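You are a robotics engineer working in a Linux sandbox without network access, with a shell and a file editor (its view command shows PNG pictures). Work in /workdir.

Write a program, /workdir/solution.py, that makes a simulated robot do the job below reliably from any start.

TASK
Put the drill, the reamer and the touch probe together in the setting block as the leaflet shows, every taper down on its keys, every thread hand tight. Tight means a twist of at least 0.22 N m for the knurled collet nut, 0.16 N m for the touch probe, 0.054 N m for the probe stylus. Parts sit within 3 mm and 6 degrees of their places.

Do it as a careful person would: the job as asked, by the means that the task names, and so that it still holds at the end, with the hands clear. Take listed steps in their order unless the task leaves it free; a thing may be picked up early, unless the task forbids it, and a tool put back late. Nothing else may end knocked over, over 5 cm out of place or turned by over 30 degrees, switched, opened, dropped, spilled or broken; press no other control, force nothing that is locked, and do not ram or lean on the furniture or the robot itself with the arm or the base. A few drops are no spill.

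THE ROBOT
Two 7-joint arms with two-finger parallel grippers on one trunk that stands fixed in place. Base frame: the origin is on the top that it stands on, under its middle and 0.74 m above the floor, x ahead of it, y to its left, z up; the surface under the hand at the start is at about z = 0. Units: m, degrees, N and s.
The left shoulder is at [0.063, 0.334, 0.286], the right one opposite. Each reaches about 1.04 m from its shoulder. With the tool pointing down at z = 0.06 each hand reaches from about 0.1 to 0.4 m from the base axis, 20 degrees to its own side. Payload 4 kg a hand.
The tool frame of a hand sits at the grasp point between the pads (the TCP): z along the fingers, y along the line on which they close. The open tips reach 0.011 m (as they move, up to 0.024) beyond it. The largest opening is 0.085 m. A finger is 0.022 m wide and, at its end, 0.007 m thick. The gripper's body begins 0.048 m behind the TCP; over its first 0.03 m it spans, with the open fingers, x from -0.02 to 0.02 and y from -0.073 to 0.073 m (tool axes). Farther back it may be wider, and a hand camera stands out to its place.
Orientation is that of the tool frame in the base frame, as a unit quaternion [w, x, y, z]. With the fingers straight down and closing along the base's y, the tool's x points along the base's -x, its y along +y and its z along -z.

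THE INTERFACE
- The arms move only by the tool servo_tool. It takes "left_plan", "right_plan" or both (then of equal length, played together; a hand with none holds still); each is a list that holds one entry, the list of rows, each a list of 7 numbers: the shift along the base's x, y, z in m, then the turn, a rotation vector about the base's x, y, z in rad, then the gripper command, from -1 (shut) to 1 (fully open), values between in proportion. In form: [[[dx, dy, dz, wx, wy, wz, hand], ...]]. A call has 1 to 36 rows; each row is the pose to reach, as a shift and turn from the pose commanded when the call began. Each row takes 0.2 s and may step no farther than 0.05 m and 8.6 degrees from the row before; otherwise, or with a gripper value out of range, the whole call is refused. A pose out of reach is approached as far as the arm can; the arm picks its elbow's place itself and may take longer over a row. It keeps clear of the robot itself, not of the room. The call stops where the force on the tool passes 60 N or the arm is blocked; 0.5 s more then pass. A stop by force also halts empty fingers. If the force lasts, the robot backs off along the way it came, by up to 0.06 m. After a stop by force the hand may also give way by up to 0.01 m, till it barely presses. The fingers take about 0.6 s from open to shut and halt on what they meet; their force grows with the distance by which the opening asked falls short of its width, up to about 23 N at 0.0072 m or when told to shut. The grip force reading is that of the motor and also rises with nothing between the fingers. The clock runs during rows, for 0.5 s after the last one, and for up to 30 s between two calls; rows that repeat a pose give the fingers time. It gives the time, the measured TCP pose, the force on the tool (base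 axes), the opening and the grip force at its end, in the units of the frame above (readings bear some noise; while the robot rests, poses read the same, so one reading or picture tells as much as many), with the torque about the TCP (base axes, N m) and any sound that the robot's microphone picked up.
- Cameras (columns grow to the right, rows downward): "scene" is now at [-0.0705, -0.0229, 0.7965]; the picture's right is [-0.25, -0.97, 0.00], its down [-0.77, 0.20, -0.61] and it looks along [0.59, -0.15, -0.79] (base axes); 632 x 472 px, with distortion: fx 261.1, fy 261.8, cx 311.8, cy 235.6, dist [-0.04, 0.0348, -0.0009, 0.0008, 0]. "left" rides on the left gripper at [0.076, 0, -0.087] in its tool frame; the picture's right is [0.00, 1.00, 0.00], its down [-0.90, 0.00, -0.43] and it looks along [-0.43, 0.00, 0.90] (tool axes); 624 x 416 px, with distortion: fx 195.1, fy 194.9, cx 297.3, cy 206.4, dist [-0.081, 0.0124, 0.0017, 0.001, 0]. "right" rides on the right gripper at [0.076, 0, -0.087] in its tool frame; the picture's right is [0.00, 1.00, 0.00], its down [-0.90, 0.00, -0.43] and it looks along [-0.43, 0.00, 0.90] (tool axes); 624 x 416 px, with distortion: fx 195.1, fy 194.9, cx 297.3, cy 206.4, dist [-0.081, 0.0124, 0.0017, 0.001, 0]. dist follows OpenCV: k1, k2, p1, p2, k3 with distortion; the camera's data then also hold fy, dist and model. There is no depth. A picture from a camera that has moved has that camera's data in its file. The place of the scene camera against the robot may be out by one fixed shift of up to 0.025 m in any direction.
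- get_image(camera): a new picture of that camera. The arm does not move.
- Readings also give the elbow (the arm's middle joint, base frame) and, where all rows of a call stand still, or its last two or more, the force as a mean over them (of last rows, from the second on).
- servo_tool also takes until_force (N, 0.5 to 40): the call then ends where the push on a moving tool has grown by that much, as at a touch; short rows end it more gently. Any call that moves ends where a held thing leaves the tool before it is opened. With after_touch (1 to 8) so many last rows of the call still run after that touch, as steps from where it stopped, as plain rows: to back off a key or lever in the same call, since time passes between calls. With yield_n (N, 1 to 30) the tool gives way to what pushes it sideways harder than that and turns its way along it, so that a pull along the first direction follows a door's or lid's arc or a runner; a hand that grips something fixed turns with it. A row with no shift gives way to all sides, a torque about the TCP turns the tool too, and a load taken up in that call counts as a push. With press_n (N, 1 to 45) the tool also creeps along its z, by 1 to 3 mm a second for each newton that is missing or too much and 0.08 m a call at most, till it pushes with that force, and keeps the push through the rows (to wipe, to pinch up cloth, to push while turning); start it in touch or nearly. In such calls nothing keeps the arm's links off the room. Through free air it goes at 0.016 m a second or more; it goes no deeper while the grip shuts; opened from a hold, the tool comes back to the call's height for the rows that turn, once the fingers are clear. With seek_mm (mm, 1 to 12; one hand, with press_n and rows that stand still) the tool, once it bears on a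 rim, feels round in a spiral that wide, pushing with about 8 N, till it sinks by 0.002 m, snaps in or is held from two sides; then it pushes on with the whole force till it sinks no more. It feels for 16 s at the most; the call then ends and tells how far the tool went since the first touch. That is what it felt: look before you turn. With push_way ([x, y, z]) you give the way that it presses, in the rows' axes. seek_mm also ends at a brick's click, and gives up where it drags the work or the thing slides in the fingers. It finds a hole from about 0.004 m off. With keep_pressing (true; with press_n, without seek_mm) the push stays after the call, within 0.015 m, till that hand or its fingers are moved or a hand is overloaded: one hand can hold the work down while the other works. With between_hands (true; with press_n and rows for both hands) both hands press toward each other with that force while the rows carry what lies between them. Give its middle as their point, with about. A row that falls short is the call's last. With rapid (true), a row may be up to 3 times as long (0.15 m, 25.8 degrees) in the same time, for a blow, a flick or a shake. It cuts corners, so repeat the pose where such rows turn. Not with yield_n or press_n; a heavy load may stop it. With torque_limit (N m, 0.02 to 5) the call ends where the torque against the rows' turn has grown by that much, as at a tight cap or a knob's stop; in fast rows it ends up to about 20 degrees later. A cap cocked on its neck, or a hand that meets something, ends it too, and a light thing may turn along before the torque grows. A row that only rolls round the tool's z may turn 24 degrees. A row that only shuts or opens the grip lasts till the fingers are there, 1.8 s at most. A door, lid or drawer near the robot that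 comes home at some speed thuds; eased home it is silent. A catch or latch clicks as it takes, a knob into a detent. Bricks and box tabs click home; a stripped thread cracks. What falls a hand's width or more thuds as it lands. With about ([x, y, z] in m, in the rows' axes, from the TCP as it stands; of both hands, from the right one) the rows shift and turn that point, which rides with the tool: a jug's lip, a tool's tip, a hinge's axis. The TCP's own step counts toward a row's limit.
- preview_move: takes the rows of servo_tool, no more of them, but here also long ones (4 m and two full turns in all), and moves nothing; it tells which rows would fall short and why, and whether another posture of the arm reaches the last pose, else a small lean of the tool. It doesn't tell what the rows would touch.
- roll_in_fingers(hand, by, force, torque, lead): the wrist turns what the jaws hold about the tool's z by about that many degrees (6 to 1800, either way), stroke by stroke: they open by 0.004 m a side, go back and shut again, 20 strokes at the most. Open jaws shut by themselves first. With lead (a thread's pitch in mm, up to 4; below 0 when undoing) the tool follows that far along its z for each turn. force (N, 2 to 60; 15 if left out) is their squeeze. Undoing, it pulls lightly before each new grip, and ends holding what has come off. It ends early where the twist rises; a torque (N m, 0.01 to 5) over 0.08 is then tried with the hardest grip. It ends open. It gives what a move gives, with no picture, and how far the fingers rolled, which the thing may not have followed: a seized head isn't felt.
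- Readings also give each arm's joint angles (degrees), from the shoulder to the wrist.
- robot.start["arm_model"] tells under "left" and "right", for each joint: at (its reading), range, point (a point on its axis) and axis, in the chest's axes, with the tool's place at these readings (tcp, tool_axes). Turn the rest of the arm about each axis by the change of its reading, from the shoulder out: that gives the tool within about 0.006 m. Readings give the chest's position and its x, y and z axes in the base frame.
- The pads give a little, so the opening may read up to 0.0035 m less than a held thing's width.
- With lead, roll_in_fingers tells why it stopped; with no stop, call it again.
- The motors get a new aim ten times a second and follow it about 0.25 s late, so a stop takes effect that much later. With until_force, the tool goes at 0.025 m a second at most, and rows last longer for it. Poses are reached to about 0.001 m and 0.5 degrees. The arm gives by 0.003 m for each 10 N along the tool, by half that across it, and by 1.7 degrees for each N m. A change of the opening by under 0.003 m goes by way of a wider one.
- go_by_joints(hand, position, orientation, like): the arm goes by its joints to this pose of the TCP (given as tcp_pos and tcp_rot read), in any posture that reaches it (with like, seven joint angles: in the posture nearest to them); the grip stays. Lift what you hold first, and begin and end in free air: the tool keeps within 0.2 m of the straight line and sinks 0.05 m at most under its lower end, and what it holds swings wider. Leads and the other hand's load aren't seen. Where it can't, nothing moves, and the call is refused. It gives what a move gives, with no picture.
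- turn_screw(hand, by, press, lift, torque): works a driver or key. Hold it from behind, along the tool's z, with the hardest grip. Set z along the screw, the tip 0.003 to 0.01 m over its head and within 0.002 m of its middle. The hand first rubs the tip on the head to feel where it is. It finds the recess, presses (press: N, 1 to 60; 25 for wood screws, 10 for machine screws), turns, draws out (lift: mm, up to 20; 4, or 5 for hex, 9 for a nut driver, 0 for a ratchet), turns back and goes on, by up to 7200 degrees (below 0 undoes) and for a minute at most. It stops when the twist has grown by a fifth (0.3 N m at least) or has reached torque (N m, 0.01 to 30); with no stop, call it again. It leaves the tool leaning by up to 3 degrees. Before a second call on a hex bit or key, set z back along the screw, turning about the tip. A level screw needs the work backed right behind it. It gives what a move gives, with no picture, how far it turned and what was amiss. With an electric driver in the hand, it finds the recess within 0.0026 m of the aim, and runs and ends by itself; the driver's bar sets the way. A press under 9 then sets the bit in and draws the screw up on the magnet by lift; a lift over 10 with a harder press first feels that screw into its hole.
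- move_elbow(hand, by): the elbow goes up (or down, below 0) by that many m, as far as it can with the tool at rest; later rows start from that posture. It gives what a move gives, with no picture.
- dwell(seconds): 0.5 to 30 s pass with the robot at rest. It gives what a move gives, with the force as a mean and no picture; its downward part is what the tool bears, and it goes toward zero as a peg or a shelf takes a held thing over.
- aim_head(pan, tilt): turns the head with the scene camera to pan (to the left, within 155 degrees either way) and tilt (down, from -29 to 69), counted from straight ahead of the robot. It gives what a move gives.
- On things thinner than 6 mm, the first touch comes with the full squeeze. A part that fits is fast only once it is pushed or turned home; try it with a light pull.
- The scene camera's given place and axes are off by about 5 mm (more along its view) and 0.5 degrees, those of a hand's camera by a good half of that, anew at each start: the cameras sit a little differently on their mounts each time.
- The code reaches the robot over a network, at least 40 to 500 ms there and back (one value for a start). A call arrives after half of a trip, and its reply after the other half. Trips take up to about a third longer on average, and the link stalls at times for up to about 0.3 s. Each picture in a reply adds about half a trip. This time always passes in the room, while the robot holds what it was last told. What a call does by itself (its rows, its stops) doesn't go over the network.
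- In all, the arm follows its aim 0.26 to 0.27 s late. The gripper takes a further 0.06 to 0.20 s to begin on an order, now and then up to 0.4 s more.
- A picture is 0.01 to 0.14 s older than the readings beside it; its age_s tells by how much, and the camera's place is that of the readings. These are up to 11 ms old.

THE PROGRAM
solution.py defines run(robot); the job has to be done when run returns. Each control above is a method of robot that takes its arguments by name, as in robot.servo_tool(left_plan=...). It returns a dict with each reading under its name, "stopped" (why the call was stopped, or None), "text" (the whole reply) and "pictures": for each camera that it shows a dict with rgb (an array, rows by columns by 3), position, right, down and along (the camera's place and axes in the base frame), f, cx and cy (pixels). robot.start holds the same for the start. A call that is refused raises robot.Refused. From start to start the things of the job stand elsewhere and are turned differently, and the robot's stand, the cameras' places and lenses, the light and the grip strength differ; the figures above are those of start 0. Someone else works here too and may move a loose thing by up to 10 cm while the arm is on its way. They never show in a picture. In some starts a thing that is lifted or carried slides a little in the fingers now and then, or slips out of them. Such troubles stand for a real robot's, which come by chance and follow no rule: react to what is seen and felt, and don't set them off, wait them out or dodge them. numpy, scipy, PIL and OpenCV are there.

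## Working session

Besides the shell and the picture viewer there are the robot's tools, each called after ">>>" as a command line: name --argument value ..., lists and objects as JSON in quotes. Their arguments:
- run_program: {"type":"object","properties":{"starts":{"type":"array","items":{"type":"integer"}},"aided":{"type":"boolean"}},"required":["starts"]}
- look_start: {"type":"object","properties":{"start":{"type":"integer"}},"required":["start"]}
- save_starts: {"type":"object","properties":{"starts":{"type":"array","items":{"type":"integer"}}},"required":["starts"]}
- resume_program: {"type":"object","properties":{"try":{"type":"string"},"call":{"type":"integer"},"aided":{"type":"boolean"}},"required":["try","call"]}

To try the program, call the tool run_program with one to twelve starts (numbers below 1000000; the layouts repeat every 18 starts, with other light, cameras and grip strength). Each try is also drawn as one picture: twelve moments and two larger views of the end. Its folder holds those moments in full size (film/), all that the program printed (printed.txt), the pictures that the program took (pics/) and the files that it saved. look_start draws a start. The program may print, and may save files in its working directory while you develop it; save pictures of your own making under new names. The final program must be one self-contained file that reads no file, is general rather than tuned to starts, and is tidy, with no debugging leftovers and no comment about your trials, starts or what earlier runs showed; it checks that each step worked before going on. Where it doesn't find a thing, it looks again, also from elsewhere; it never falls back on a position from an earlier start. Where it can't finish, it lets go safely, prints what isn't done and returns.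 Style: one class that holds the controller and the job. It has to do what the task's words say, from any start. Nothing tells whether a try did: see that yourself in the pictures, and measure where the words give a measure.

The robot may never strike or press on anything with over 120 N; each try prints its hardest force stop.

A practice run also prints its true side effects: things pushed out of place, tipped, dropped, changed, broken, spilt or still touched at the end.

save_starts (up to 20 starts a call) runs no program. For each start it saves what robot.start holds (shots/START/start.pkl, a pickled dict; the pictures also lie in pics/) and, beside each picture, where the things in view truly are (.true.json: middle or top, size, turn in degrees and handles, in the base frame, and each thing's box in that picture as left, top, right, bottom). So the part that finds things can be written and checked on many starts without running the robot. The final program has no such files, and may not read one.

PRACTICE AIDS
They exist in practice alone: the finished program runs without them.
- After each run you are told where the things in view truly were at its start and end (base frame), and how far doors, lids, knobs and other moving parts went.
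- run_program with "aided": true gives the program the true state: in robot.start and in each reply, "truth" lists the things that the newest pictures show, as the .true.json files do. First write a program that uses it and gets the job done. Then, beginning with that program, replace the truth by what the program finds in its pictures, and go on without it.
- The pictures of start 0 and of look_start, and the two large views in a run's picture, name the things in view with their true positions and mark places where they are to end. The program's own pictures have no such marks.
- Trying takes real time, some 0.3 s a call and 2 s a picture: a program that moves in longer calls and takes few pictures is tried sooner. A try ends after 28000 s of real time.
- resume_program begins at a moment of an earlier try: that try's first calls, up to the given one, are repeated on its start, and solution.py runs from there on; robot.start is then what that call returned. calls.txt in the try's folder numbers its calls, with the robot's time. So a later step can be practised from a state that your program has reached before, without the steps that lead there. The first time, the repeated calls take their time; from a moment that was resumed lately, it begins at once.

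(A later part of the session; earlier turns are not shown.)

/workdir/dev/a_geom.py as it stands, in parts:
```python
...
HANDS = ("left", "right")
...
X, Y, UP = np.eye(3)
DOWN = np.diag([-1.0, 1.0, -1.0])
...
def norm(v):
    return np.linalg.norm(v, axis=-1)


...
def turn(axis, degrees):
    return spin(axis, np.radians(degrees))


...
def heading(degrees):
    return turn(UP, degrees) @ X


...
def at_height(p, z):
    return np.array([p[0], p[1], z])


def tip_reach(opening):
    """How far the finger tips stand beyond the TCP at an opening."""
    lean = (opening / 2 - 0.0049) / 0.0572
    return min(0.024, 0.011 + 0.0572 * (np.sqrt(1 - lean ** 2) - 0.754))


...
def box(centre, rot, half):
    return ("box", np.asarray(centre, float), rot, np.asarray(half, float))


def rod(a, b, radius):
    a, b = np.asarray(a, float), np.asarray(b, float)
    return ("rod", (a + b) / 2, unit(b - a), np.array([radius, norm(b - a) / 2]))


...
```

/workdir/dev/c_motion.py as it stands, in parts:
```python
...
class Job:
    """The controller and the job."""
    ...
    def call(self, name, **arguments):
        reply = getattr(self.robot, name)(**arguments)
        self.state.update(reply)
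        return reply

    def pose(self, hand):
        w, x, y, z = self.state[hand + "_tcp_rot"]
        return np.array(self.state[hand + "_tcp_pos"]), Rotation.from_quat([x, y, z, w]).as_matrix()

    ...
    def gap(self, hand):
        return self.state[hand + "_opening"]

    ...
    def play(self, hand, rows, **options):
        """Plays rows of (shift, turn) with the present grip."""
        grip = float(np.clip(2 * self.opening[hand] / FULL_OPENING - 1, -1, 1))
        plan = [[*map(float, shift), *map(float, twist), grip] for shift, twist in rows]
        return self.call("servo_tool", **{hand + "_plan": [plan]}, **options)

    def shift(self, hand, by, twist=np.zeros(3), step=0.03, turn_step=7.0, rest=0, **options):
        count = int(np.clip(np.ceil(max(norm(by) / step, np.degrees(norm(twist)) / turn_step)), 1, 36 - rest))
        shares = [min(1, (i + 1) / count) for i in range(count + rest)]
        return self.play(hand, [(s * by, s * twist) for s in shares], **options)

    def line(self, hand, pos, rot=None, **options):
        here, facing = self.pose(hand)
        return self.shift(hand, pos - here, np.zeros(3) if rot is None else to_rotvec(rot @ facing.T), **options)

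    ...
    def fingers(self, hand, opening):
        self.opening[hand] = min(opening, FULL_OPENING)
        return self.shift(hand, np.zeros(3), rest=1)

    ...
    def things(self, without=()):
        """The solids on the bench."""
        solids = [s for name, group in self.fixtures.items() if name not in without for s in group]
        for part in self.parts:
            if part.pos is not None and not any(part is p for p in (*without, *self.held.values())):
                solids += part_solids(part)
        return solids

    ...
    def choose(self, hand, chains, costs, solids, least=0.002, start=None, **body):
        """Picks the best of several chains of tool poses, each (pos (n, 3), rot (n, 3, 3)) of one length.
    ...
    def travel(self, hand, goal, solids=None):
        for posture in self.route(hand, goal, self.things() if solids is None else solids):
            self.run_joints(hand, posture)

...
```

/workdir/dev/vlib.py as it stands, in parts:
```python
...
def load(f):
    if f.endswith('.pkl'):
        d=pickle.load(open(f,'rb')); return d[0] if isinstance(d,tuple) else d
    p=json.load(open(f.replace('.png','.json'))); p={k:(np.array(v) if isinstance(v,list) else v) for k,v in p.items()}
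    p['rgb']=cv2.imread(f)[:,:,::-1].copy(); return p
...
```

```bash
cd /workdir/dev; cat b_parts.py c_motion.py dbg.py
```

```text
# ---------------------------------------------------------------- the parts
# Each is a solid of revolution: (height, radius) pairs in mm along its axis, as it stands in the end.

TAPER = [(-64, 0), (-64, 3.5), (-62, 5.5), (-59, 5.5), (-57, 3.5), (-51, 3.5), (-51, 6.5), (-47, 6.5), (-47, 8.8), (0, 15.8)]
FLANGE = [(0, 23), (10.5, 23), (12.5, 19.5), (14.5, 19.5), (16.5, 23), (21, 23)]
PROFILES = {
    "chuck": TAPER + FLANGE + [(21, 16), (31, 16), (43, 16), (55, 16), (55, 12.5)],
    "shank": TAPER + FLANGE + [(21, 17), (31, 17), (31, 6), (44, 6), (44, 0)],
    "collet": [(0, 0), (0, 9), (28, 12.5), (34, 12), (34, 5)],
    "nut": [(0, 16), (0, 21.3), (27, 21.3), (27, 9)],
    "probe": [(0, 6), (0, 22), (28, 22), (33, 17), (33, 7), (42, 7), (42, 2.5)],
    "drill": [(0, 0), (0, 5), (86, 5), (89, 0)],
    "reamer": [(0, 0), (0, 5), (76, 5), (76, 0)],
    "stylus": [(0, 0), (0, 2), (6, 2), (6, 6.5), (20, 6.5), (20, 2), (49, 2), (51.5, 3), (54.5, 0)],
}
PROFILES = {kind: np.array(points) * MM for kind, points in PROFILES.items()}
HULLS = {
    "chuck": [(-64, -47, 6.5), (-47, -23, 12.3), (-23, 0, 16), (0, 21, 23), (21, 55, 16)],
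    "shank": [(-64, -47, 6.5), (-47, -23, 12.3), (-23, 0, 16), (0, 21, 23), (21, 31, 17), (31, 44, 6)],
    "collet": [(0, 34, 12.5)],
    "nut": [(0, 27, 21.5)],
    "probe": [(0, 33, 22), (33, 42, 7)],
    "drill": [(0, 89, 5)],
    "reamer": [(0, 76, 5)],
    "stylus": [(0, 20, 6.5), (20, 54.5, 3)],
}
HULLS = {kind: np.array(rods) * MM for kind, rods in HULLS.items()}


def part_solids(part):
    return [rod(part.pos + a * part.axis, part.pos + b * part.axis, r) for a, b, r in HULLS[part.kind]]


def part_spheres(kind, pos, axis):
    rows = []
    for a, b, r in HULLS[kind]:
        inset = min(0.7 * r, (b - a) / 2)
        for h in np.linspace(a + inset, b - inset, int((b - a - 2 * inset) / max(r, 0.008)) + 2):
            rows.append((*(pos + h * axis), r))
    return np.array(rows)


class Setback(Exception):
    """A step did not work out."""


class Job:
    """The controller and the job."""

    def __init__(self, robot):
        self.robot = robot
        self.state = dict(robot.start)
        chest = np.array(self.state["chest position"])
        self.arms = {h: make_arm(self.state["arm_model"][h], chest) for h in HANDS}
        self.opening = {h: FULL_OPENING for h in HANDS}
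        self.held = {h: None for h in HANDS}
        self.random = np.random.default_rng(0)
        self.fixtures = {}
        self.walls = []
        self.parts = []
        self.trunk = [rod((0, 0, 0), (0, 0, 0.065), 0.052), box((-0.045, 0, 0.075), np.eye(3), (0.12, 0.028, 0.018)),
                      rod((-0.03, 0, 0.09), (-0.16, 0, 0.8), 0.03), rod((-0.16, 0, 0.72), (-0.16, 0, 1.0), 0.13)]
        self.setup_vision()

    # ------------------------------------------------------------ readings and plain moves

    def call(self, name, **arguments):
        reply = getattr(self.robot, name)(**arguments)
        self.state.update(reply)
        return reply

    def pose(self, hand):
        w, x, y, z = self.state[hand + "_tcp_rot"]
        return np.array(self.state[hand + "_tcp_pos"]), Rotation.from_quat([x, y, z, w]).as_matrix()

    def joints(self, hand):
        return np.radians(self.state[hand + "_joint angles"])

    def gap(self, hand):
        return self.state[hand + "_opening"]

    def force(self, hand):
        return np.array(self.state[hand + "_force"])

    def play(self, hand, rows, **options):
        """Plays rows of (shift, turn) with the present grip."""
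        grip = float(np.clip(2 * self.opening[hand] / FULL_OPENING - 1, -1, 1))
        plan = [[*map(float, shift), *map(float, twist), grip] for shift, twist in rows]
        return self.call("servo_tool", **{hand + "_plan": [plan]}, **options)

    def shift(self, hand, by, twist=np.zeros(3), step=0.03, turn_step=7.0, rest=0, **options):
        count = int(np.clip(np.ceil(max(norm(by) / step, np.degrees(norm(twist)) / turn_step)), 1, 36 - rest))
        shares = [min(1, (i + 1) / count) for i in range(count + rest)]
        return self.play(hand, [(s * by, s * twist) for s in shares], **options)

    def line(self, hand, pos, rot=None, **options):
        here, facing = self.pose(hand)
        return self.shift(hand, pos - here, np.zeros(3) if rot is None else to_rotvec(rot @ facing.T), **options)

    def settle(self, hand, pos, rot, within=0.0005, tries=4):
        """Trims the tool onto a pose by its readings, against the friction of the joints."""
        for _ in range(tries):
            here, facing = self.pose(hand)
            twist = to_rotvec(rot @ facing.T)
            if norm(pos - here) < within and np.degrees(norm(twist)) < 0.5:
                break
            self.shift(hand, pos - here, twist if np.degrees(norm(twist)) > 0.25 else np.zeros(3), rest=1)

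    def fingers(self, hand, opening):
        self.opening[hand] = min(opening, FULL_OPENING)
        return self.shift(hand, np.zeros(3), rest=1)

    # ------------------------------------------------------------ room for the arms

    def things(self, without=()):
        """The solids on the bench."""
        solids = [s for name, group in self.fixtures.items() if name not in without for s in group]
        for part in self.parts:
            if part.pos is not None and not any(part is p for p in (*without, *self.held.values())):
                solids += part_solids(part)
        return solids

    def carried(self, hand):
        """What the hand holds, as spheres in the tool frame."""
        part = self.held[hand]
        return np.zeros((0, 4)) if part is None else part_spheres(part.kind, part.grip_pos, part.grip_axis)

    def arm_solids(self, hand):
        points, _, pos, rot = forward(self.arms[hand], self.joints(hand))
        solids = [rod(at_height(points[0], 0), at_height(points[0], 0.34), 0.055)]
        for a, b, radius in ((points[1], points[3], 0.056), (points[3], points[5], 0.05)):
            solids.append(rod(a - radius * unit(b - a), b + radius * unit(b - a), radius))
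        solids.append(rod(points[5], points[6], 0.046))
        solids.append(box(pos + rot @ (0.02, 0, -0.125), rot, (0.08, 0.05, 0.045)))
        solids.append(box(pos + rot @ (0, 0, -0.04), rot, (0.022, 0.075, 0.064)))
        for *centre, radius in placed(self.carried(hand), pos, rot):
            solids.append(box(centre, np.eye(3), (radius, radius, radius)))
        return solids

    def room(self, hand, q, solids, opening=None, load=None):
        """How much room (m) the arm has in each posture, beyond the allowances that its links need."""
        points, _, pos, rot = forward(self.arms[hand], q)
        tool = hand_spheres(self.gap(hand) if opening is None else opening)
        tool = placed(np.concatenate([tool, self.carried(hand) if load is None else load]), pos, rot)
        links = link_spheres(points)
        robot = self.trunk + self.arm_solids(OTHER[hand])
        foot = self.arms[hand].shoulder
        own = [rod(at_height(foot, 0), at_height(foot, 0.34), 0.055)]
        upper = tool[..., :, None, :3] - links[..., None, :8, :3]
        gaps = [clearance(tool, solids), (tool[..., 2] - tool[..., 3]).min(-1) + 0.001,
                clearance(tool, robot[:2] + own) - 0.008, clearance(tool, robot[2:] + self.walls) - 0.02,
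                (norm(upper) - tool[..., 3:] - 0.056).min((-1, -2)) - 0.015,
                clearance(links, solids) - 0.012, (links[..., 2] - links[..., 3]).min(-1) - 0.015,
                clearance(links, robot + self.walls, 0.09) - 0.03, clearance(links[..., 11:, :], own) - 0.01]
        return np.min(gaps, 0)

    def awkwardness(self, hand, q):
        """A cost for postures near the ends of the joints, near a straight wrist or with the elbow out."""
        arm = self.arms[hand]
        points = forward(arm, q)[0]
        line = unit(points[..., 5, :] - arm.shoulder)
        lean = np.sum((points[..., 3, :] - arm.shoulder) * unit(np.cross(UP, line)), -1)
        ease = np.radians([30, 20, 30, 12, 30, 18, 35])
        ends = np.maximum(1 - limit_room(arm, q) / ease, 0)
        straight = np.maximum(1 - np.abs(q[..., 5]) / np.radians(25), 0)
        return 2 * np.sum(ends ** 2, -1) + straight + 12 * lean ** 2

    def track(self, hand, q, poses):
        """Follows tool poses from postures q; returns the postures on the way and which starts get through."""
        arm, way, good = self.arms[hand], [], True
        for pos, rot in poses:
            q, error = refine(arm, q, pos, rot, 2)
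            good = good & (error < 0.0015) & (limit_room(arm, q).min(-1) > np.radians(3))
            way.append(q)
        return np.stack(way, -2), good

    def solutions(self, hand, pos, rot, swivels=(-50, -25, 0, 25, 50)):
        """Joint angles for many tool poses: the angles, and the index of the pose that each belongs to."""
        arm = self.arms[hand]
        q = postures(arm, pos, rot, np.array(swivels, float))
        index = np.repeat(np.arange(len(pos)), q.shape[1])
        q = q.reshape(-1, 7)
        keep = limit_room(arm, q).min(-1) > 0
        q, error = refine(arm, q[keep], pos[index[keep]], rot[index[keep]], 3)
        good = (error < 0.001) & (limit_room(arm, q).min(-1) > np.radians(4))
        return q[good], index[keep][good]

    def choose(self, hand, chains, costs, solids, least=0.002, start=None, **body):
        """Picks the best of several chains of tool poses, each (pos (n, 3), rot (n, 3, 3)) of one length.

        Returns (cost, index of the chain, posture at its first pose, posture at its last), or None."""
        if not len(chains):
            return None
        pos, rot = np.array([c[0] for c in chains]), np.array([c[1] for c in chains])
        start = self.joints(hand) if start is None else start
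        q, index = self.solutions(hand, pos[:, 0], rot[:, 0])
        near, error = refine(self.arms[hand], np.tile(start, (len(pos), 1)), pos[:, 0], rot[:, 0], 8)
        q, index = np.concatenate([q, near[error < 0.001]]), np.concatenate([index, np.flatnonzero(error < 0.001)])
        if not len(q):
            return None
        way, good = self.track(hand, q, [(pos[index, i], rot[index, i]) for i in range(pos.shape[1])])
        way, index = way[good], index[good]
        cost = np.asarray(costs)[index] + self.awkwardness(hand, way).max(-1)
        cost += 0.3 * np.abs(way[:, 0] - start).max(-1) + 0.05 * np.abs(way[:, 0] - start).sum(-1)
        order = np.argsort(cost)[:480]
        for first in range(0, len(order), 40):
            some = order[first:first + 40]
            free = self.room(hand, way[some], solids, **body).min(-1) > least
            if free.any():
                best = some[np.argmax(free)]
                return cost[best], index[best], way[best, 0], way[best, -1]
        return None

    # ------------------------------------------------------------ free moves

    def route(self, hand, goal, solids):
        """Postures that lead to the goal with room to spare, joined by straight runs of the joints."""
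        arm, start = self.arms[hand], self.joints(hand)
        ends = np.array([start, goal])
        end_room, end_pos = self.room(hand, ends, solids), forward(arm, ends)[2]

        def free(a, b):
            q = np.linspace(a, b, int(np.abs(b - a).max() / 0.05) + 4)
            away = norm(forward(arm, q)[2][:, None] - end_pos)
            need = np.minimum(0.02, (np.minimum(end_room, 0.01) - 0.003 + 0.15 * away).min(-1))
            return bool(np.all(self.room(hand, q, solids) >= need))

        def lifted(q, by):
            _, _, pos, rot = forward(arm, q)
            return refine(arm, q, pos + by * UP, rot)[0]

        if free(start, goal):
            return [goal]
        for rise in (0.05, 0.1, 0.18):
            a, b = lifted(start, rise), lifted(goal, rise)
            for via in ([(a + b) / 2], [a, b]):
                if limit_room(arm, np.array(via)).min() > 0.03 and all(map(free, [start] + via, via + [goal])):
                    return via + [goal]
        trees = [[(start, None)], [(goal, None)]]
        for attempt in range(250):
            spread = 0.25 + attempt / 200
            q = start + self.random.uniform(-0.1, 1.1) * (goal - start) + self.random.normal(0, spread, 7)
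            q = np.clip(q, arm.limits[:, 0] + 0.1, arm.limits[:, 1] - 0.1)
            if self.room(hand, q, solids) < 0.02:
                continue
            linked = []
            for tree in trees:
                nearest = np.argsort([norm(node - q) for node, _ in tree])[:2]
                parent = next((i for i in nearest if free(tree[i][0], q)), None)
                linked.append(parent is not None)
                if parent is not None:
                    tree.append((q, parent))
            if all(linked):
                halves = []
                for tree in trees:
                    halves.append([tree[-1]])
                    while halves[-1][-1][1] is not None:
                        halves[-1].append(tree[halves[-1][-1][1]])
                nodes = [node for node, _ in halves[0][::-1] + halves[1][1:]]
                path, i = [], 0
                while i < len(nodes) - 1:
                    i = next(j for j in range(len(nodes) - 1, i, -1) if j == i + 1 or free(nodes[i], nodes[j]))
                    path.append(nodes[i])
                return path
        raise Setback(f"the {hand} arm finds no way")

    def run_joints(self, hand, goal):
        """One straight run of the joints: as tool rows where the arm follows by itself, else by its joints."""
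        arm, start = self.arms[hand], self.joints(hand)
        fine = np.linspace(start, goal, 60)
        _, _, pos, rot = forward(arm, fine)
        effort = np.max([norm(np.diff(pos, axis=0)) / 0.035, norm(to_rotvec(rot[1:] @ np.swapaxes(rot[:-1], 1, 2))) / 0.13,
                         np.abs(np.diff(fine, axis=0)).max(-1) / 0.16], 0).max() * 59
        count = int(np.ceil(effort)) + 1
        share = np.linspace(0, 1, count + 1)[1:]
        _, _, pos, rot = forward(arm, start + share[:, None] * (goal - start))
        way, good = self.track(hand, start, zip(pos, rot))
        here, facing = self.pose(hand)
        twists = to_rotvec(rot @ facing.T)
        if (count < 34 and good and np.abs(way[-1] - goal).max() < 0.3 and limit_room(arm, way).min() > 0.1
                and norm(twists).max() < 2.8 and norm(np.diff(twists, axis=0, prepend=[np.zeros(3)])).max() < 0.149):
            rows = list(zip(pos - here, twists))
            if self.play(hand, rows + rows[-1:])["stopped"]:
                raise Setback(f"the {hand} arm was stopped: {self.state['stopped']}")
            if np.abs(self.joints(hand) - goal).max() < 0.35 and norm(self.pose(hand)[0] - pos[-1]) < 0.008:
                return
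        x, y, z, w = map(float, Rotation.from_matrix(rot[-1]).as_quat())
        try:
            self.call("go_by_joints", hand=hand, position=pos[-1].tolist(), orientation=[w, x, y, z],
                      like=np.degrees(goal).tolist())
        except self.robot.Refused as refusal:
            if np.abs(goal - start).max() < 0.4:
                raise Setback(f"the {hand} arm refuses: {refusal}") from None
            self.run_joints(hand, (self.joints(hand) + goal) / 2)
            self.run_joints(hand, goal)
        if self.state["stopped"]:
            raise Setback(f"the {hand} arm was stopped: {self.state['stopped']}")

    def travel(self, hand, goal, solids=None):
        for posture in self.route(hand, goal, self.things() if solids is None else solids):
            self.run_joints(hand, posture)

    def park(self, hand):
        """Raises the arm out of the way, to its own side."""
        shoulder = self.arms[hand].shoulder
        start, facing = self.joints(hand), self.pose(hand)[1]
        spots = [at_height(shoulder, z) + r * heading(a) for a in range(0, 360, 20) for r, z in ((0.33, 0.36), (0.3, 0.46))]
        chains = [(p[None], (turn(UP, yaw) @ DOWN)[None]) for p in spots for yaw in range(0, 360, 60)]
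        costs = [8 * max(0, 0.5 - norm(p[0, :2] - self.work[:2])) + 8 * max(0, 0.45 - norm(p[0, :2])) for p, _ in chains]
        best = self.choose(hand, chains, costs, self.things(), 0.03)
        if best is None:
            raise Setback(f"no place to park the {hand} arm")
        self.travel(hand, best[2])


import pickle, time, traceback
np.set_printoptions(precision=4, suppress=True, linewidth=200)
_call = Job.call
def _logged(self, name, **k):
    t = time.time()
    try:
        r = _call(self, name, **k)
    except Exception as e:
        print('   !!', name, e); raise
    self.ncall = getattr(self, 'ncall', 0) + 1
    h = k.get('hand') or ('left' if 'left_plan' in k else 'right' if 'right_plan' in k else None)
    if h:
        opts = {a: b for a, b in k.items() if not a.endswith('_plan') and a not in ('hand', 'position', 'orientation', 'like')}
        extra = {a: b for a, b in r.items() if not a.startswith(('left_', 'right_', 'chest', 'head', 'left j', 'right j')) and a not in ('text', 't', 'pictures', 'truth') and b is not None}
        rows = k.get(h + '_plan')
        what = f"{len(rows[0])}r {np.round(np.array(rows[0][-1][:3])*1000,1).tolist()} {np.degrees(norm(np.array(rows[0][-1][3:6]))):.0f}d" if rows else name
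        print(f"   #{self.ncall} t{r['t']} {h[0]} {what} {opts or ''} -> {np.round(np.array(r[h+'_tcp_pos'])*1000,1).tolist()} F{r[h+'_force']} Mz{r[h+'_moment'][2]} o{r[h+'_opening']*1000:.1f} q{np.round(r[h+'_joint angles']).astype(int).tolist()} {extra or ''}", flush=True)
    return r
Job.call = _logged
```

```bash
cd /workdir/dev; cat e5.py fake.py vlib.py
```

```text
Job.setup_vision=lambda s:None
def mk(kind,pos,axis=UP): return Thing(kind=kind,pos=np.array(pos,float),axis=np.array(axis,float))
def setup(robot):
    j=Job(robot); c=np.array([0.3069,-0.12,0]); ex=heading(-45.2); ey=np.cross(UP,ex); j.work=c; j.ex=ex
    F=np.array([ex,ey,UP]).T; j.sock=[c+ex*0.1*i for i in (-1,0,1)]
    j.fixtures={'plate':[box(c+UP*0.008,F,(0.15,0.04,0.008))],'sockets':[rod(s,s+UP*0.085,0.0265) for s in j.sock],
      'carrier':[box([0.164,0.099,0.037],turn(UP,-40),(0.03,0.1,0.037))],'leaflet':[box([0.685,-0.302,0.133],turn(UP,-43),(0.21,0.1,0.135))],'board':[box([0.419,-0.401,0.011],turn(UP,-43),(0.05,0.09,0.011))]}
    j.walls=[box(c+ey*0.87,F,(3,0.5,3))]
    j.parts=[mk('chuck',np.array([0.306,0.095,0.023])+heading(48)*0.005,heading(48)),mk('chuck',np.array([0.368,-0.029,0.023])+heading(27)*0.005,heading(27)),
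       mk('collet',[0.483,-0.146,0]),mk('collet',[0.132,-0.209,0]),mk('nut',[0.225,-0.282,0]),mk('nut',[0.065,-0.098,0]),mk('probe',[0.242,-0.152,0]),
       mk('drill',[0.46,-0.356,0.004]),mk('reamer',[0.419,-0.401,0.004]),mk('stylus',[0.378,-0.445,0.016])]
    ax=heading(-83.5)*np.cos(0.27)+UP*np.sin(0.27); j.parts.append(mk('shank',np.array([0.123,0.211,0.019])+ax*0.009,ax))
    return j
def snap(j,cam,name):
    r=j.call('get_image',camera=cam); pickle.dump((r['pictures'][cam],{k:v for k,v in j.state.items() if k not in('pictures','arm_model')}),open(name+'.pkl','wb'))
    return r
def tell(j,kind):
    for t in j.state.get('truth',[]):
        if kind in t['name']: print('   truth',t['name'],t['centre'],t['yaw'],t['tilt'])
def watch(j,h,P,dist=0.16):
    ch=[];co=[]
    for az in range(0,360,15):
        for tilt in (30,45,60):
            for flip in (0,1):
                R=turn(UP,az)@turn(Y,-tilt)@DOWN if not flip else turn(UP,az)@turn(Y,-tilt-10)@turn(UP,180)@DOWN
                d=R@np.array([-0.17,0,0.985]); p=P-dist*d-R@CAMERA
                ch.append((p[None],R[None])); co.append(3*abs(d[2]))
    b=j.choose(h,ch,co,j.things(),0.015)
    if b is None: print('no watch'); return
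    j.travel(h,b[2])
def side_grasps(part,h,pitches):
    a=part.axis; y,up=across(a); up=up*np.sign(up[2]); out=[]
    for pitch in pitches:
        z=-(np.cos(np.radians(pitch))*up+np.sin(np.radians(pitch))*a)
        for s in (1,-1):
            R=np.array([np.cross(s*y,z),s*y,z]).T
            out.append((part.pos+h*a-z*0.009,R,pitch))
    return out
def holder(j,h,part,sock,name,hh=0.012,pitches=(0,10,20,30)):
    G=side_grasps(part,hh,pitches); j.fingers(h,0.066)
    ch=[(np.array([p+UP*d for d in (0.12,0.08,0.04,0)]),np.array([R]*4)) for p,R,_ in G]
    b=j.choose(h,ch,[-0.05*a for p,R,a in G],j.things([part]),0.001); print(b)
    p,R,pitch=G[b[1]]; j.travel(h,b[2]); j.line(h,p+UP*0.01,R); j.settle(h,p,R); j.fingers(h,0)
    p,R=j.pose(h); part.grip_pos=R.T@(part.pos-p); part.grip_axis=R.T@part.axis; j.held[h]=part
    snap(j,h,name+'a'); j.line(h,p+UP*0.13); j.call('dwell',seconds=0.5); print('weight',j.force(h)); snap(j,h,name+'b')
    ch=[];co=[]
    for az in range(0,360,15):
        R=turn(UP,az)@swing(part.grip_axis,UP); p=sock+UP*0.088-R@part.grip_pos
        ch.append((np.array([p+UP*d for d in (0.085,0.05,0.02,0.0)]),np.array([R]*4))); co.append(0)
    b=j.choose(h,ch,co,j.things(['sockets']),0.002); print(b)
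    j.travel(h,b[2]); ps,R=ch[b[1]][0],ch[b[1]][1][0]; j.settle(h,ps[0],R); print('R',R.ravel())
    snap(j,h,name+'c'); tell(j,'chuck'); tell(j,'shank')
    j.line(h,ps[2],R); j.line(h,ps[3]-UP*0.012,R,until_force=6,step=0.003); snap(j,h,name+'d'); tell(j,'chuck'); tell(j,'shank')
    j.fingers(h,0.062); j.held[h]=None; part.pos=sock+UP*0.085; part.axis=UP; snap(j,h,name+'e'); tell(j,'chuck'); tell(j,'shank')
    j.shift(h,-R[:,2]*0.04+UP*0.03); j.shift(h,UP*0.05)
def top(j,h,P,zs,without,opening,span=0):
    ch=[];co=[]
    for az in range(0,360,20):
        R=turn(UP,az)@DOWN; ch.append((np.array([at_height(P,z) for z in zs]+[at_height(P,zs[-1])]*9),np.array([R]*len(zs)+[turn(UP,span*i/9)@R for i in range(1,10)]))); co.append(0)
    b=j.choose(h,ch,co,j.things(without),0.001,opening=opening); print(b)
    j.travel(h,b[2]); return ch[b[1]][1][0]
def seat(j,h,part,sock,name,ztcp,w):
    j.fingers(h,w+0.02); R=top(j,h,sock,[ztcp+0.06,ztcp+0.03,ztcp],[part],w+0.02,170); snap(j,h,name+'f')
    j.line(h,at_height(sock,ztcp),R); j.settle(h,at_height(sock,ztcp),R); j.fingers(h,0); snap(j,h,name+'g')
    r=j.shift(h,np.zeros(3),UP*np.radians(170),press_n=6,torque_limit=0.15); print(r['text'][-300:]); snap(j,h,name+'h');  tell(j,'chuck'); tell(j,'shank')
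    j.fingers(h,w+0.02); snap(j,h,name+'i');  tell(j,'chuck'); tell(j,'shank'); j.shift(h,UP*0.07)
def run(robot):
    j=setup(robot)
    j.park('right')
    holder(j,'left',j.parts[0],j.sock[0],'A')
    seat(j,'left',j.parts[0],j.sock[0],'A',0.14,0.032)
    holder(j,'left',j.parts[1],j.sock[1],'B')
    seat(j,'left',j.parts[1],j.sock[1],'B',0.14,0.032)
    j.park('left')
    holder(j,'right',j.parts[-1],j.sock[2],'C',hh=0.011,pitches=(0,10,20,30))
    seat(j,'right',j.parts[-1],j.sock[2],'C',0.127,0.034)
"""kinematic stand-in for the robot, to shake out bugs"""
import pickle,sys,numpy as np,importlib.util,time
from scipy.spatial.transform import Rotation
def loadsol(path='/workdir/solution.py'):
    sp=importlib.util.spec_from_file_location('sol',path); m=importlib.util.module_from_spec(sp); sp.loader.exec_module(m); return m
class Fake:
    class Refused(Exception): pass
    def __init__(s,m,n):
        s.m=m; s.start=pickle.load(open(f'/workdir/shots/{n}/start.pkl','rb')); s.S={k:v for k,v in s.start.items() if k!='arm_model'}
        s.arms={h:m.make_arm(s.start['arm_model'][h],np.array(s.start['chest position'])) for h in m.HANDS}
        s.q={h:np.radians(s.start[h+'_joint angles']) for h in m.HANDS}
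    def out(s):
        for h in s.m.HANDS:
            _,_,p,R=s.m.forward(s.arms[h],s.q[h]); x=Rotation.from_matrix(R).as_quat()
            s.S[h+'_tcp_pos']=p.tolist(); s.S[h+'_tcp_rot']=[x[3],*x[:3]]; s.S[h+'_joint angles']=np.degrees(s.q[h]).tolist()
        s.S['t']=round(s.S['t'],1); return dict(s.S)
    def servo_tool(s,left_plan=None,right_plan=None,**k):
        h='left' if left_plan else 'right'; rows=np.array((left_plan or right_plan)[0]); _,_,p,R=s.m.forward(s.arms[h],s.q[h])
        assert len(rows)<=36
        d=np.diff(rows[:,:6],axis=0,prepend=np.zeros((1,6))); assert np.linalg.norm(d[:,:3],axis=1).max()<=0.05 and np.degrees(np.linalg.norm(d[:,3:],axis=1)).max()<=24
        for r in rows: s.q[h]=s.m.refine(s.arms[h],s.q[h],p+r[:3],Rotation.from_rotvec(r[3:6]).as_matrix()@R)[0]
        s.S[h+'_opening']=(rows[-1,6]+1)/2*0.085 or 0.04; s.S['t']+=0.8+0.2*len(rows); return s.out()
    def go_by_joints(s,hand,position,orientation,like):
        s.S['t']+=1.5+0.048*np.abs(np.degrees(s.q[hand])-like).max(); s.q[hand]=np.radians(like); return s.out()
    def __getattr__(s,n): return lambda **k: s.out()
if __name__=='__main__':
    import os; os.makedirs('/tmp/fk',exist_ok=True); os.chdir('/tmp/fk'); m=loadsol(); t=time.time(); m.run(Fake(m,int(sys.argv[1]))); print('cpu',time.time()-t)
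import numpy as np, cv2, pickle, json, glob, sys
np.set_printoptions(precision=4, suppress=True, linewidth=160)
def load(f):
    if f.endswith('.pkl'):
        d=pickle.load(open(f,'rb')); return d[0] if isinstance(d,tuple) else d
    p=json.load(open(f.replace('.png','.json'))); p={k:(np.array(v) if isinstance(v,list) else v) for k,v in p.items()}
    p['rgb']=cv2.imread(f)[:,:,::-1].copy(); return p
def proj(p,P):
    P=np.asarray(P,float); d=P-p['position']; z=d@p['along']; x=d@p['right']/z; y=d@p['down']/z
    k1,k2,p1,p2,k3=p['dist']; r2=x*x+y*y; k=1+r2*(k1+r2*(k2+r2*k3))
    xd=x*k+2*p1*x*y+p2*(r2+2*x*x); yd=y*k+p1*(r2+2*y*y)+2*p2*x*y
    return np.stack([p['f']*xd+p['cx'],p['fy']*yd+p['cy']],-1)
def crop(p,P,half,size=620):
    u,v=proj(p,P); d=np.linalg.norm(np.array(P)-p['position']); h=half/d*p['f']
    s=size/(2*h); M=np.array([[s,0,size/2-s*u],[0,s,size/2-s*v]])
    return cv2.warpAffine(p['rgb'][:,:,::-1].copy(),M,(size,size),flags=cv2.INTER_CUBIC)
def sheet(ims,n,name):
    ims=list(ims)
    H=max(i.shape[0] for i in ims); W=max(i.shape[1] for i in ims)
    ims=[cv2.copyMakeBorder(i,0,H-i.shape[0],0,W-i.shape[1],0) for i in ims]
    while len(ims)%n: ims.append(ims[0]*0)
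    cv2.imwrite('/workdir/view/'+name+'.png',np.vstack([np.hstack(ims[i:i+n]) for i in range(0,len(ims),n)]))
def ortho(p,O,ex,ey,hx,hy,res):
    xs=np.arange(-hx,hx,res); ys=np.arange(-hy,hy,res)
    P=np.array(O)+xs[None,:,None]*np.array(ex)+ys[:,None,None]*np.array(ey)
    uv=proj(p,P).astype(np.float32)
    return cv2.remap(p['rgb'][:,:,::-1].copy(),uv[...,0],uv[...,1],cv2.INTER_CUBIC)
def ray(p,uv):
    uv=np.asarray(uv,float).reshape(-1,1,2)
    K=np.array([[p['f'],0,p['cx']],[0,p['fy'],p['cy']],[0,0,1]])
    n=cv2.undistortPointsIter(uv,K,np.array(p['dist'],float),None,None,(3,50,1e-8)).reshape(-1,2)
    d=n[:,:1]*p['right']+n[:,1:]*p['down']+p['along']
    return d/np.linalg.norm(d,axis=1,keepdims=True)
def tri(obs):
    A=np.zeros((3,3)); b=np.zeros(3)
    for p,uv in obs:
        d=ray(p,uv)[0]; M=np.eye(3)-np.outer(d,d); A+=M; b+=M@p['position']
    X=np.linalg.solve(A,b); return X,[np.round(proj(p,X)-uv,1) for p,uv in obs]
def grid(im,hx,hy,res,step=0.01):
    im=im.copy()
    for x in np.arange(-int(hx/step),int(hx/step)+1)*step:
        u=int(round((x+hx)/res)); im[::4,min(u,im.shape[1]-1)]=(0,255,0); cv2.putText(im,f'{x*1000:.0f}',(u+1,12),0,0.4,(0,255,255),1)
    for y in np.arange(-int(hy/step),int(hy/step)+1)*step:
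        v=int(round((y+hy)/res)); im[min(v,im.shape[0]-1),::4]=(0,255,0); cv2.putText(im,f'{y*1000:.0f}',(1,v-1),0,0.4,(0,255,255),1)
    return im
```

View /workdir/start0/pics/000_scene.png

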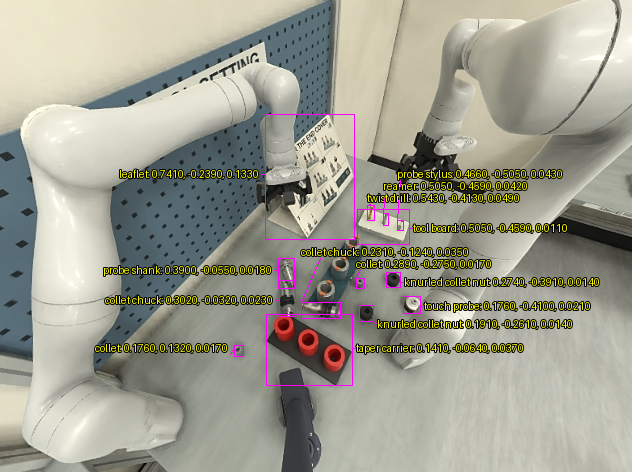

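```bash
cd /workdir; cat runs/009_start8/printed.txt | cut -c1-200 | tail -30; ls runs; ls shots/8 shots/8/pics; cat shots/8/pics/*scene.true.json | head -60
```

```text
   truth collet chuck [0.306, -0.117, 0.078] 130.0 4
   truth collet chuck [0.236, -0.046, 0.073] 134.0 0
   truth probe shank [0.377, -0.188, 0.074] -142.0 0
   #114 t245.8 r 2r [9.7, -36.4, 43.4] 0d  -> [388.0, -231.0, 145.1] F[0.3, -0.4, -0.1] Mz0.03 o62.2 q[-52, 63, -44, 106, -21, 64, 134] 
   #115 t247.0 r 2r [0.0, 0.0, 50.0] 0d  -> [387.3, -230.4, 195.8] F[-0.1, -1.0, 0.3] Mz-0.03 o62.2 q[-54, 57, -47, 106, -24, 68, 131] 
   #116 t248.4 r 2r [0.0, 0.0, 0.0] 0d  -> [387.3, -230.4, 195.5] F[-0.3, -0.2, -0.4] Mz0.01 o54.5 q[-54, 58, -47, 106, -24, 68, 131] 
(np.float64(1.1628621011568185), np.int64(10), array([ 0.41  ,  0.2449,  0.001 ,  2.0058, -0.0003,  0.891 , -0.0597]), array([-0.1724,  0.4853, -0.7844,  2.0779,  0.4934,  0.7697,  2.3969]))
   #117 t251.2 r 9r [-87.1, 47.1, -22.4] 43d  -> [301.0, -186.8, 173.8] F[-0.3, -0.8, -0.8] Mz0.0 o54.5 q[-28, 29, -40, 118, -14, 58, 99] 
   #118 t253.6 r 8r [134.6, 76.4, 105.1] 23d  -> [434.6, -108.8, 275.0] F[0.5, -0.2, 0.0] Mz-0.01 o54.5 q[-31, 29, -48, 102, -26, 58, 106] 
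   #119 t257.9 r 17r [-57.2, -82.2, -88.0] 92d  -> [378.5, -192.6, 190.3] F[-0.3, 0.4, -0.7] Mz-0.02 o54.5 q[13, 14, -12, 114, 4, 52, -8] 
   #121 t259.9 r 3r [-1.1, 1.6, -63.3] 0d  -> [377.7, -189.9, 126.9] F[-0.1, -0.1, 0.0] Mz0.0 o54.5 q[15, 21, -11, 120, 6, 40, -10] 
   #122 t261.1 r 2r [-0.3, -1.1, 0.1] 0d  -> [377.3, -191.3, 127.7] F[0.0, 0.4, -0.1] Mz0.0 o54.5 q[14, 21, -11, 120, 6, 40, -9] 
   #123 t262.3 r 2r [0.1, 0.3, -0.7] 0d  -> [376.1, -191.4, 126.9] F[-0.9, -0.2, -0.2] Mz0.02 o54.5 q[15, 21, -11, 120, 6, 39, -10] 
   #124 t263.5 r 2r [1.3, 0.4, 0.1] 0d  -> [377.8, -191.2, 126.5] F[-0.4, 0.2, 0.0] Mz0.02 o54.5 q[15, 21, -11, 120, 6, 40, -10] 
   #125 t264.7 r 2r [-0.4, 0.2, 0.5] 0d  -> [377.9, -192.1, 127.7] F[-0.5, -0.6, 0.9] Mz-0.01 o54.5 q[14, 21, -11, 120, 6, 40, -9] 
   #126 t266.3 r 2r [0.0, 0.0, 0.0] 0d  -> [377.4, -190.0, 128.2] F[-2.2, 3.1, 2.5] Mz0.01 o31.6 q[15, 21, -11, 120, 6, 40, -10] 
   #128 t273.7 r 25r [0.0, 0.0, 0.0] 170d {'press_n': 6, 'torque_limit': 0.15} -> [378.5, -189.1, 122.2] F[-0.4, -0.6, -0.7] Mz0.0 o31.4 q[-6, 26, -39, 120, 25, 41, 76] {'stopped': 'stopped in row 16 
s allow a turn about the tool's z of: [350.0, -150.0]
chest position: [-0.0001, -0.0001, 0.2859]
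chest axes: [[1.0, 0.0, 0.0], [0.0, 1.0, 0.0], [0.0, 0.0, 1.0]]
head pan, tilt: [1.2, 67.0]
stopped in row 16 (right hand): the torque grew by the amount asked; the commanded pose is now the measured one
   truth collet chuck [0.306, -0.117, 0.078] 130.0 4
   truth collet chuck [0.236, -0.046, 0.073] 134.0 0
   truth probe shank [0.378, -0.188, 0.068] -44.0 1
   #130 t275.6 r 2r [0.0, 0.0, 0.0] 0d  -> [378.7, -189.3, 123.2] F[0.3, 0.6, 0.6] Mz0.0 o53.9 q[-6, 26, -39, 120, 25, 41, 76] 
   truth collet chuck [0.306, -0.117, 0.078] 130.0 4
   truth collet chuck [0.236, -0.046, 0.073] 134.0 0
   truth probe shank [0.378, -0.188, 0.068] -44.0 0
   #132 t277.4 r 3r [0.0, 0.0, 70.0] 0d  -> [378.2, -190.0, 192.5] F[-0.2, 0.7, -0.2] Mz-0.01 o53.9 q[-12, 19, -45, 114, 16, 53, 84] 
002_start4
003_start4
004_start8
006_start8
007_start8
008_start0
008_start1
008_start2
008_start3
008_start4
008_start5
009_start8
shots/8:
pics
start.pkl

shots/8/pics:
000_left.json
000_left.png
000_left.true.json
000_right.json
000_right.png
000_right.true.json
000_scene.json
000_scene.png
000_scene.true.json
{"time_s": 0.0, "things": [{"name": "collet chuck", "centre": [0.368, -0.029, 0.023], "size": [0.046, 0.046, 0.118], "yaw": 119.0, "tilt": 88, "foot_top_z": [-0.012, 0.057], "box": [310, 172, 336, 210]}, {"name": "collet", "centre": [0.483, -0.146, 0.017], "size": [0.025, 0.025, 0.034], "yaw": -106.0, "tilt": 0, "foot_top_z": [0.0, 0.034], "box": [361, 152, 370, 165]}, {"name": "collet chuck", "centre": [0.306, 0.095, 0.023], "size": [0.046, 0.046, 0.118], "yaw": 138.0, "tilt": 89, "foot_top_z": [-0.01, 0.056], "box": [259, 194, 295, 227]}, {"name": "collet", "centre": [0.132, -0.209, 0.017], "size": [0.025, 0.025, 0.034], "yaw": 85.0, "tilt": 0, "foot_top_z": [0.0, 0.034], "box": [392, 271, 404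, 284]}, {"name": "twist drill", "centre": [0.46, -0.356, 0.049], "size": [0.01, 0.01, 0.089], "yaw": -43.0, "tilt": 0, "foot_top_z": [0.004, 0.093], "box": [437, 150, 451, 168]}, {"name": "reamer", "centre": [0.419, -0.401, 0.042], "size": [0.01, 0.01, 0.076], "yaw": -43.0, "tilt": 0, "foot_top_z": [0.004, 0.08], "box": [455, 166, 468, 181]}, {"name": "probe shank", "centre": [0.123, 0.211, 0.019], "size": [0.046, 0.046, 0.107], "yaw": 14.0, "tilt": 74, "foot_top_z": [-0.024, 0.062], "box": [206, 266, 247, 287]}, {"name": "knurled collet nut", "centre": [0.225, -0.282, 0.014], "size": [0.043, 0.043, 0.027], "yaw": -156.0, "tilt": 0, "foot_top_z": [0.0, 0.027], "box": [413, 235, 432, 253]}, {"name": "knurled collet nut", "centre": [0.065, -0.098, 0.014], "size": [0.043, 0.043, 0.027], "yaw": -43.0, "tilt": 0, "foot_top_z": [0.0, 0.027], "box": [344, 296, 363, 315]}, {"name": "touch probe", "centre": [0.242, -0.152, 0.021], "size": [0.044, 0.044, 0.042], "yaw": -135.0, "tilt": 0, "foot_top_z": [0.0, 0.042], "box": [362, 227, 381, 247]}, {"name": "probe stylus", "centre": [0.378, -0.445, 0.043], "size": [0.013, 0.013, 0.054], "yaw": -43.0, "tilt": 0, "foot_top_z": [0.016, 0.071], "box": [474, 182, 486, 194]}, {"name": "tool board", "centre": [0.419, -0.401, 0.011], "size": [0.1, 0.18, 0.022], "yaw": -43.0, "tilt": 0, "foot_top_z": [0.0, 0.022], "box": [420, 152, 494, 213]}, {"name": "leaflet", "centre": [0.685, -0.302, 0.133], "size": [0.42, 0.193, 0.265], "yaw": -43.0, "tilt": 0, "foot_top_z": [0.0, 0.265], "box": [344, -5, 473, 168]}]}
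```

```bash
cd /workdir/dev; tail -3 ../runs/009_start8/calls.txt | cut -c1-200
cat > dbg.py <<'EOF'


import pickle, time, traceback
np.set_printoptions(precision=4, suppress=True, linewidth=200)
_call = Job.call
def _logged(self, name, **k):
    try:
        r = _call(self, name, **k)
    except Exception as e:
        print('   !!', name, str(e)[:200]); raise
    self.ncall = getattr(self, 'ncall', 0) + 1
    h = k.get('hand') or ('left' if 'left_plan' in k else 'right' if 'right_plan' in k else None)
    if h:
        opts = {a: (round(b,3) if isinstance(b,float) else b) for a, b in k.items() if not a.endswith('_plan') and a not in ('hand', 'position', 'orientation', 'like')}
        extra = {a: (b[:150] if isinstance(b,str) else b) for a, b in r.items() if not a.startswith(('left_', 'right_', 'chest', 'head', 'left j', 'right j')) and a not in ('text', 't', 'pictures', 'truth') and b is not None}
        rows = k.get(h + '_plan')
        what = f"{len(rows[0])}r {np.round(np.array(rows[0][-1][:3])*1000,1).tolist()} {np.degrees(norm(np.array(rows[0][-1][3:6]))):.0f}d" if rows else name
        print(f"   #{self.ncall} t{r['t']} {h[0]} {what} {opts or ''} -> {np.round(np.array(r[h+'_tcp_pos'])*1000,1).tolist()} F{r[h+'_force']} Mz{r[h+'_moment'][2]} o{r[h+'_opening']*1000:.1f} {extra or ''}".replace(', ',','), flush=True)
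    return r
Job.call = _logged
EOF
cat > e6lib.py <<'EOF'

Job.setup_vision=lambda s:None
def mk(kind,pos,axis=UP): return Thing(kind=kind,pos=np.array(pos,float),axis=np.array(axis,float))
def setup(robot):
    if 'arm_model' not in robot.start:
        print('no arm model'); robot.start['arm_model']=pickle.load(open('/workdir/shots/8/start.pkl','rb'))['arm_model']
    j=Job(robot); c=np.array([0.3069,-0.117,0]); ex=heading(-45.); ey=np.cross(UP,ex); j.work=c; j.ex=ex
    F=np.array([ex,ey,UP]).T; j.sock=[c+ex*0.1*i for i in (-1,0,1)]
    j.fixtures={'plate':[box(c+UP*0.008,F,(0.15,0.04,0.008))],'sockets':[rod(s,s+UP*0.085,0.0265) for s in j.sock],
      'carrier':[box([0.164,0.099,0.037],turn(UP,-40),(0.03,0.1,0.037))],'leaflet':[box([0.685,-0.302,0.133],turn(UP,-43),(0.21,0.1,0.135))],'board':[box([0.419,-0.401,0.011],turn(UP,-43),(0.05,0.09,0.011))]}
    j.walls=[box(c+ey*0.87,F,(3,0.5,3))]
    P=dict(c1=mk('chuck',j.sock[0]+UP*0.078),c2=mk('chuck',j.sock[1]+UP*0.078),sh=mk('shank',j.sock[2]+UP*0.078),
       k1=mk('collet',[0.483,-0.146,0]),k2=mk('collet',[0.132,-0.209,0]),n1=mk('nut',[0.225,-0.282,0]),n2=mk('nut',[0.065,-0.098,0]),pr=mk('probe',[0.242,-0.152,0]),
       dr=mk('drill',[0.46,-0.356,0.004]),re=mk('reamer',[0.419,-0.401,0.004]),st=mk('stylus',[0.378,-0.445,0.016]))
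    j.parts=list(P.values()); j.P=Thing(**P)
    for h in HANDS: j.opening[h]=min(0.085,j.gap(h))
    return j
def snap(j,cam,name):
    r=j.call('get_image',camera=cam); pickle.dump((r['pictures'][cam],{k:v for k,v in j.state.items() if k not in('pictures','arm_model')}),open(name+'.pkl','wb'))
    return r
def tell(j,*kinds):
    for t in j.state.get('truth',[]):
        if any(t['name'].endswith(k) for k in kinds): print('   truth',t['name'],t['centre'],t['yaw'],t['tilt'],t['foot_top_z'])
def text(r):
    L=r['text'].split('\n'); i=max(i for i,l in enumerate(L) if l.startswith('head pan')); print('      TEXT',' | '.join(L[i+1:])[:500], '|'.join(l for l in L[:i] if not l.startswith(('left','right','chest','t:'))))
def top(j,h,P,zs,without,opening=None,span=0,least=0.001):
    ch=[];co=[]
    for az in range(0,360,20):
        R=turn(UP,az)@DOWN; ch.append((np.array([at_height(P,z) for z in zs]+[at_height(P,zs[-1])]*9),np.array([R]*len(zs)+[turn(UP,span*i/9)@R for i in range(1,10)]))); co.append(0)
    b=j.choose(h,ch,co,j.things(without),least,opening=opening)
    j.travel(h,b[2]); return ch[b[1]][1][0]
def down(j,h,p,R):
    j.line(h,p+UP*0.012,R); j.line(h,p+UP*0.005,R,rest=1); j.line(h,p,R,rest=1)
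def pick(j,h,part,ztip,w,lift=0.1):
    z=ztip+tip_reach(w); j.fingers(h,w+0.018)
    R=top(j,h,part.pos,[z+lift,z+lift/2,z],[part,'board']); down(j,h,at_height(part.pos,z),R); j.fingers(h,0)
    p,R=j.pose(h); part.grip_pos=np.array([0,0,p[2]-part.pos[2]]); part.grip_axis=R.T@part.axis; j.held[h]=part
    j.shift(h,UP*0.03,step=0.008); j.shift(h,UP*(lift-0.03))
def over(j,h,part,sock,zfoot,without,span=0):
    z=zfoot+part.grip_pos[2]
    R=top(j,h,sock,[z+0.03,z],without,span=span); down(j,h,at_height(sock,z),R); return R
EOF
cat > e6.py <<'EOF'
def run(robot):
    j=setup(robot); P=j.P; h='right'
    j.fingers(h,0.052); R=top(j,h,j.sock[1],[0.2,0.17,0.14],[P.c2],0.052,40); down(j,h,at_height(j.sock[1],0.139),R); j.fingers(h,0)
    r=j.shift(h,np.zeros(3),UP*np.radians(40),turn_step=3,press_n=6,torque_limit=0.15); text(r); snap(j,h,'a'); tell(j,'chuck')
    j.fingers(h,0.052); snap(j,h,'b'); tell(j,'chuck'); j.shift(h,UP*0.06)
    for col,s,c in ((P.k1,j.sock[0],P.c1),(P.k2,j.sock[1],P.c2)):
        pick(j,h,col,0.024,0.025,0.17); snap(j,h,'c')
        R=over(j,h,col,s,0.138,[]); snap(j,h,'d'); tell(j,'collet')
        r=j.shift(h,-UP*0.04,step=0.003,until_force=4); snap(j,h,'e'); tell(j,'collet')
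        j.fingers(h,0.04); j.held[h]=None; col.pos=at_height(s,0.105); j.shift(h,UP*0.04); snap(j,h,'f'); tell(j,'collet')
    for t,s,c,k,ztip in ((P.dr,j.sock[0],P.c1,P.k1,0.068),(P.re,j.sock[1],P.c2,P.k2,0.058)):
        pick(j,h,t,ztip,0.01,0.17); snap(j,h,'g'); tell(j,'drill','reamer')
        R=over(j,h,t,s,0.148,[]); snap(j,h,'h'+t.kind); tell(j,'drill','reamer')
        r=j.shift(h,-UP*0.06,step=0.003,until_force=4); snap(j,h,'i'); tell(j,'drill','reamer','collet')
        r=j.play(h,[(np.zeros(3),np.zeros(3))]*8,press_n=10,seek_mm=4); text(r); snap(j,h,'j'); tell(j,'drill','reamer','collet')
        j.fingers(h,0.03); j.held[h]=None; t.pos=at_height(s,0.1); j.shift(h,UP*0.06); snap(j,h,'k'+t.kind); tell(j,'drill','reamer','collet')
EOF
cat a_geom.py b_parts.py c_motion.py dbg.py e6lib.py e6.py > ../solution.py; python3 fake.py 8 | tail -3
```

```text
130 275.6 s servo_tool
131 275.9 s get_image
132 277.4 s servo_tool
   #9 t15.6 r 2r [0.0,0.0,0.0] 0d  -> [306.9,-117.0,139.0] F[0.3,-0.4,0.3] Mz0.0 o52.0 
   #11 t16.8 r 2r [0.0,0.0,60.0] 0d  -> [306.9,-117.0,199.0] F[0.3,-0.4,0.3] Mz0.0 o52.0 
   #12 t18.0 r 2r [0.0,0.0,0.0] 0d  -> [306.9,-117.0,199.0] F[0.3,-0.4,0.3] Mz0.0 o43.0 Traceback (most recent call last):
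  File "/workdir/dev/fake.py", line 27, in <module>
    import os; os.makedirs('/tmp/fk',exist_ok=True); os.chdir('/tmp/fk'); m=loadsol(); t=time.time(); m.run(Fake(m,int(sys.argv[1]))); print('cpu',time.time()-t)
                                                                                                      ~~~~~^^^^^^^^^^^^^^^^^^^^^^^^^^
  File "/workdir/solution.py", line 600, in run
    pick(j,h,col,0.024,0.025,0.17); snap(j,h,'c')
    ~~~~^^^^^^^^^^^^^^^^^^^^^^^^^^
  File "/workdir/solution.py", line 588, in pick
    R=top(j,h,part.pos,[z+lift,z+lift/2,z],[part,'board']); down(j,h,at_height(part.pos,z),R); j.fingers(h,0)
  File "/workdir/solution.py", line 583, in top
    j.travel(h,b[2]); return ch[b[1]][1][0]
               ~^^^
TypeError: 'NoneType' object is not subscriptable
```

```bash
cd /workdir/dev; sed -i 's/(0.21,0.1,0.135)/(0.19,0.1,0.135)/' e6lib.py; cat a_geom.py b_parts.py c_motion.py dbg.py e6lib.py e6.py > ../solution.py; python3 fake.py 8 | tail -3
```

```text
   #28 t40.6 r 2r [0.0,0.0,0.0] 0d  -> [236.2,-46.3,146.0] F[0.3,-0.4,0.3] Mz0.0 o40.0 
   #29 t41.8 r 2r [0.0,0.0,40.0] 0d  -> [236.2,-46.3,186.0] F[0.3,-0.4,0.3] Mz0.0 o40.0 
   #31 t43.0 r 2r [0.0,0.0,0.0] 0d  -> [236.2,-46.3,186.0] F[0.3,-0.4,0.3] Mz0.0 o43.0 Traceback (most recent call last):
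  File "/workdir/dev/fake.py", line 27, in <module>
    import os; os.makedirs('/tmp/fk',exist_ok=True); os.chdir('/tmp/fk'); m=loadsol(); t=time.time(); m.run(Fake(m,int(sys.argv[1]))); print('cpu',time.time()-t)
                                                                                                      ~~~~~^^^^^^^^^^^^^^^^^^^^^^^^^^
  File "/workdir/solution.py", line 600, in run
    pick(j,h,col,0.024,0.025,0.17); snap(j,h,'c')
    ~~~~^^^^^^^^^^^^^^^^^^^^^^^^^^
  File "/workdir/solution.py", line 588, in pick
    R=top(j,h,part.pos,[z+lift,z+lift/2,z],[part,'board']); down(j,h,at_height(part.pos,z),R); j.fingers(h,0)
  File "/workdir/solution.py", line 583, in top
    j.travel(h,b[2]); return ch[b[1]][1][0]
               ~^^^
TypeError: 'NoneType' object is not subscriptable
```

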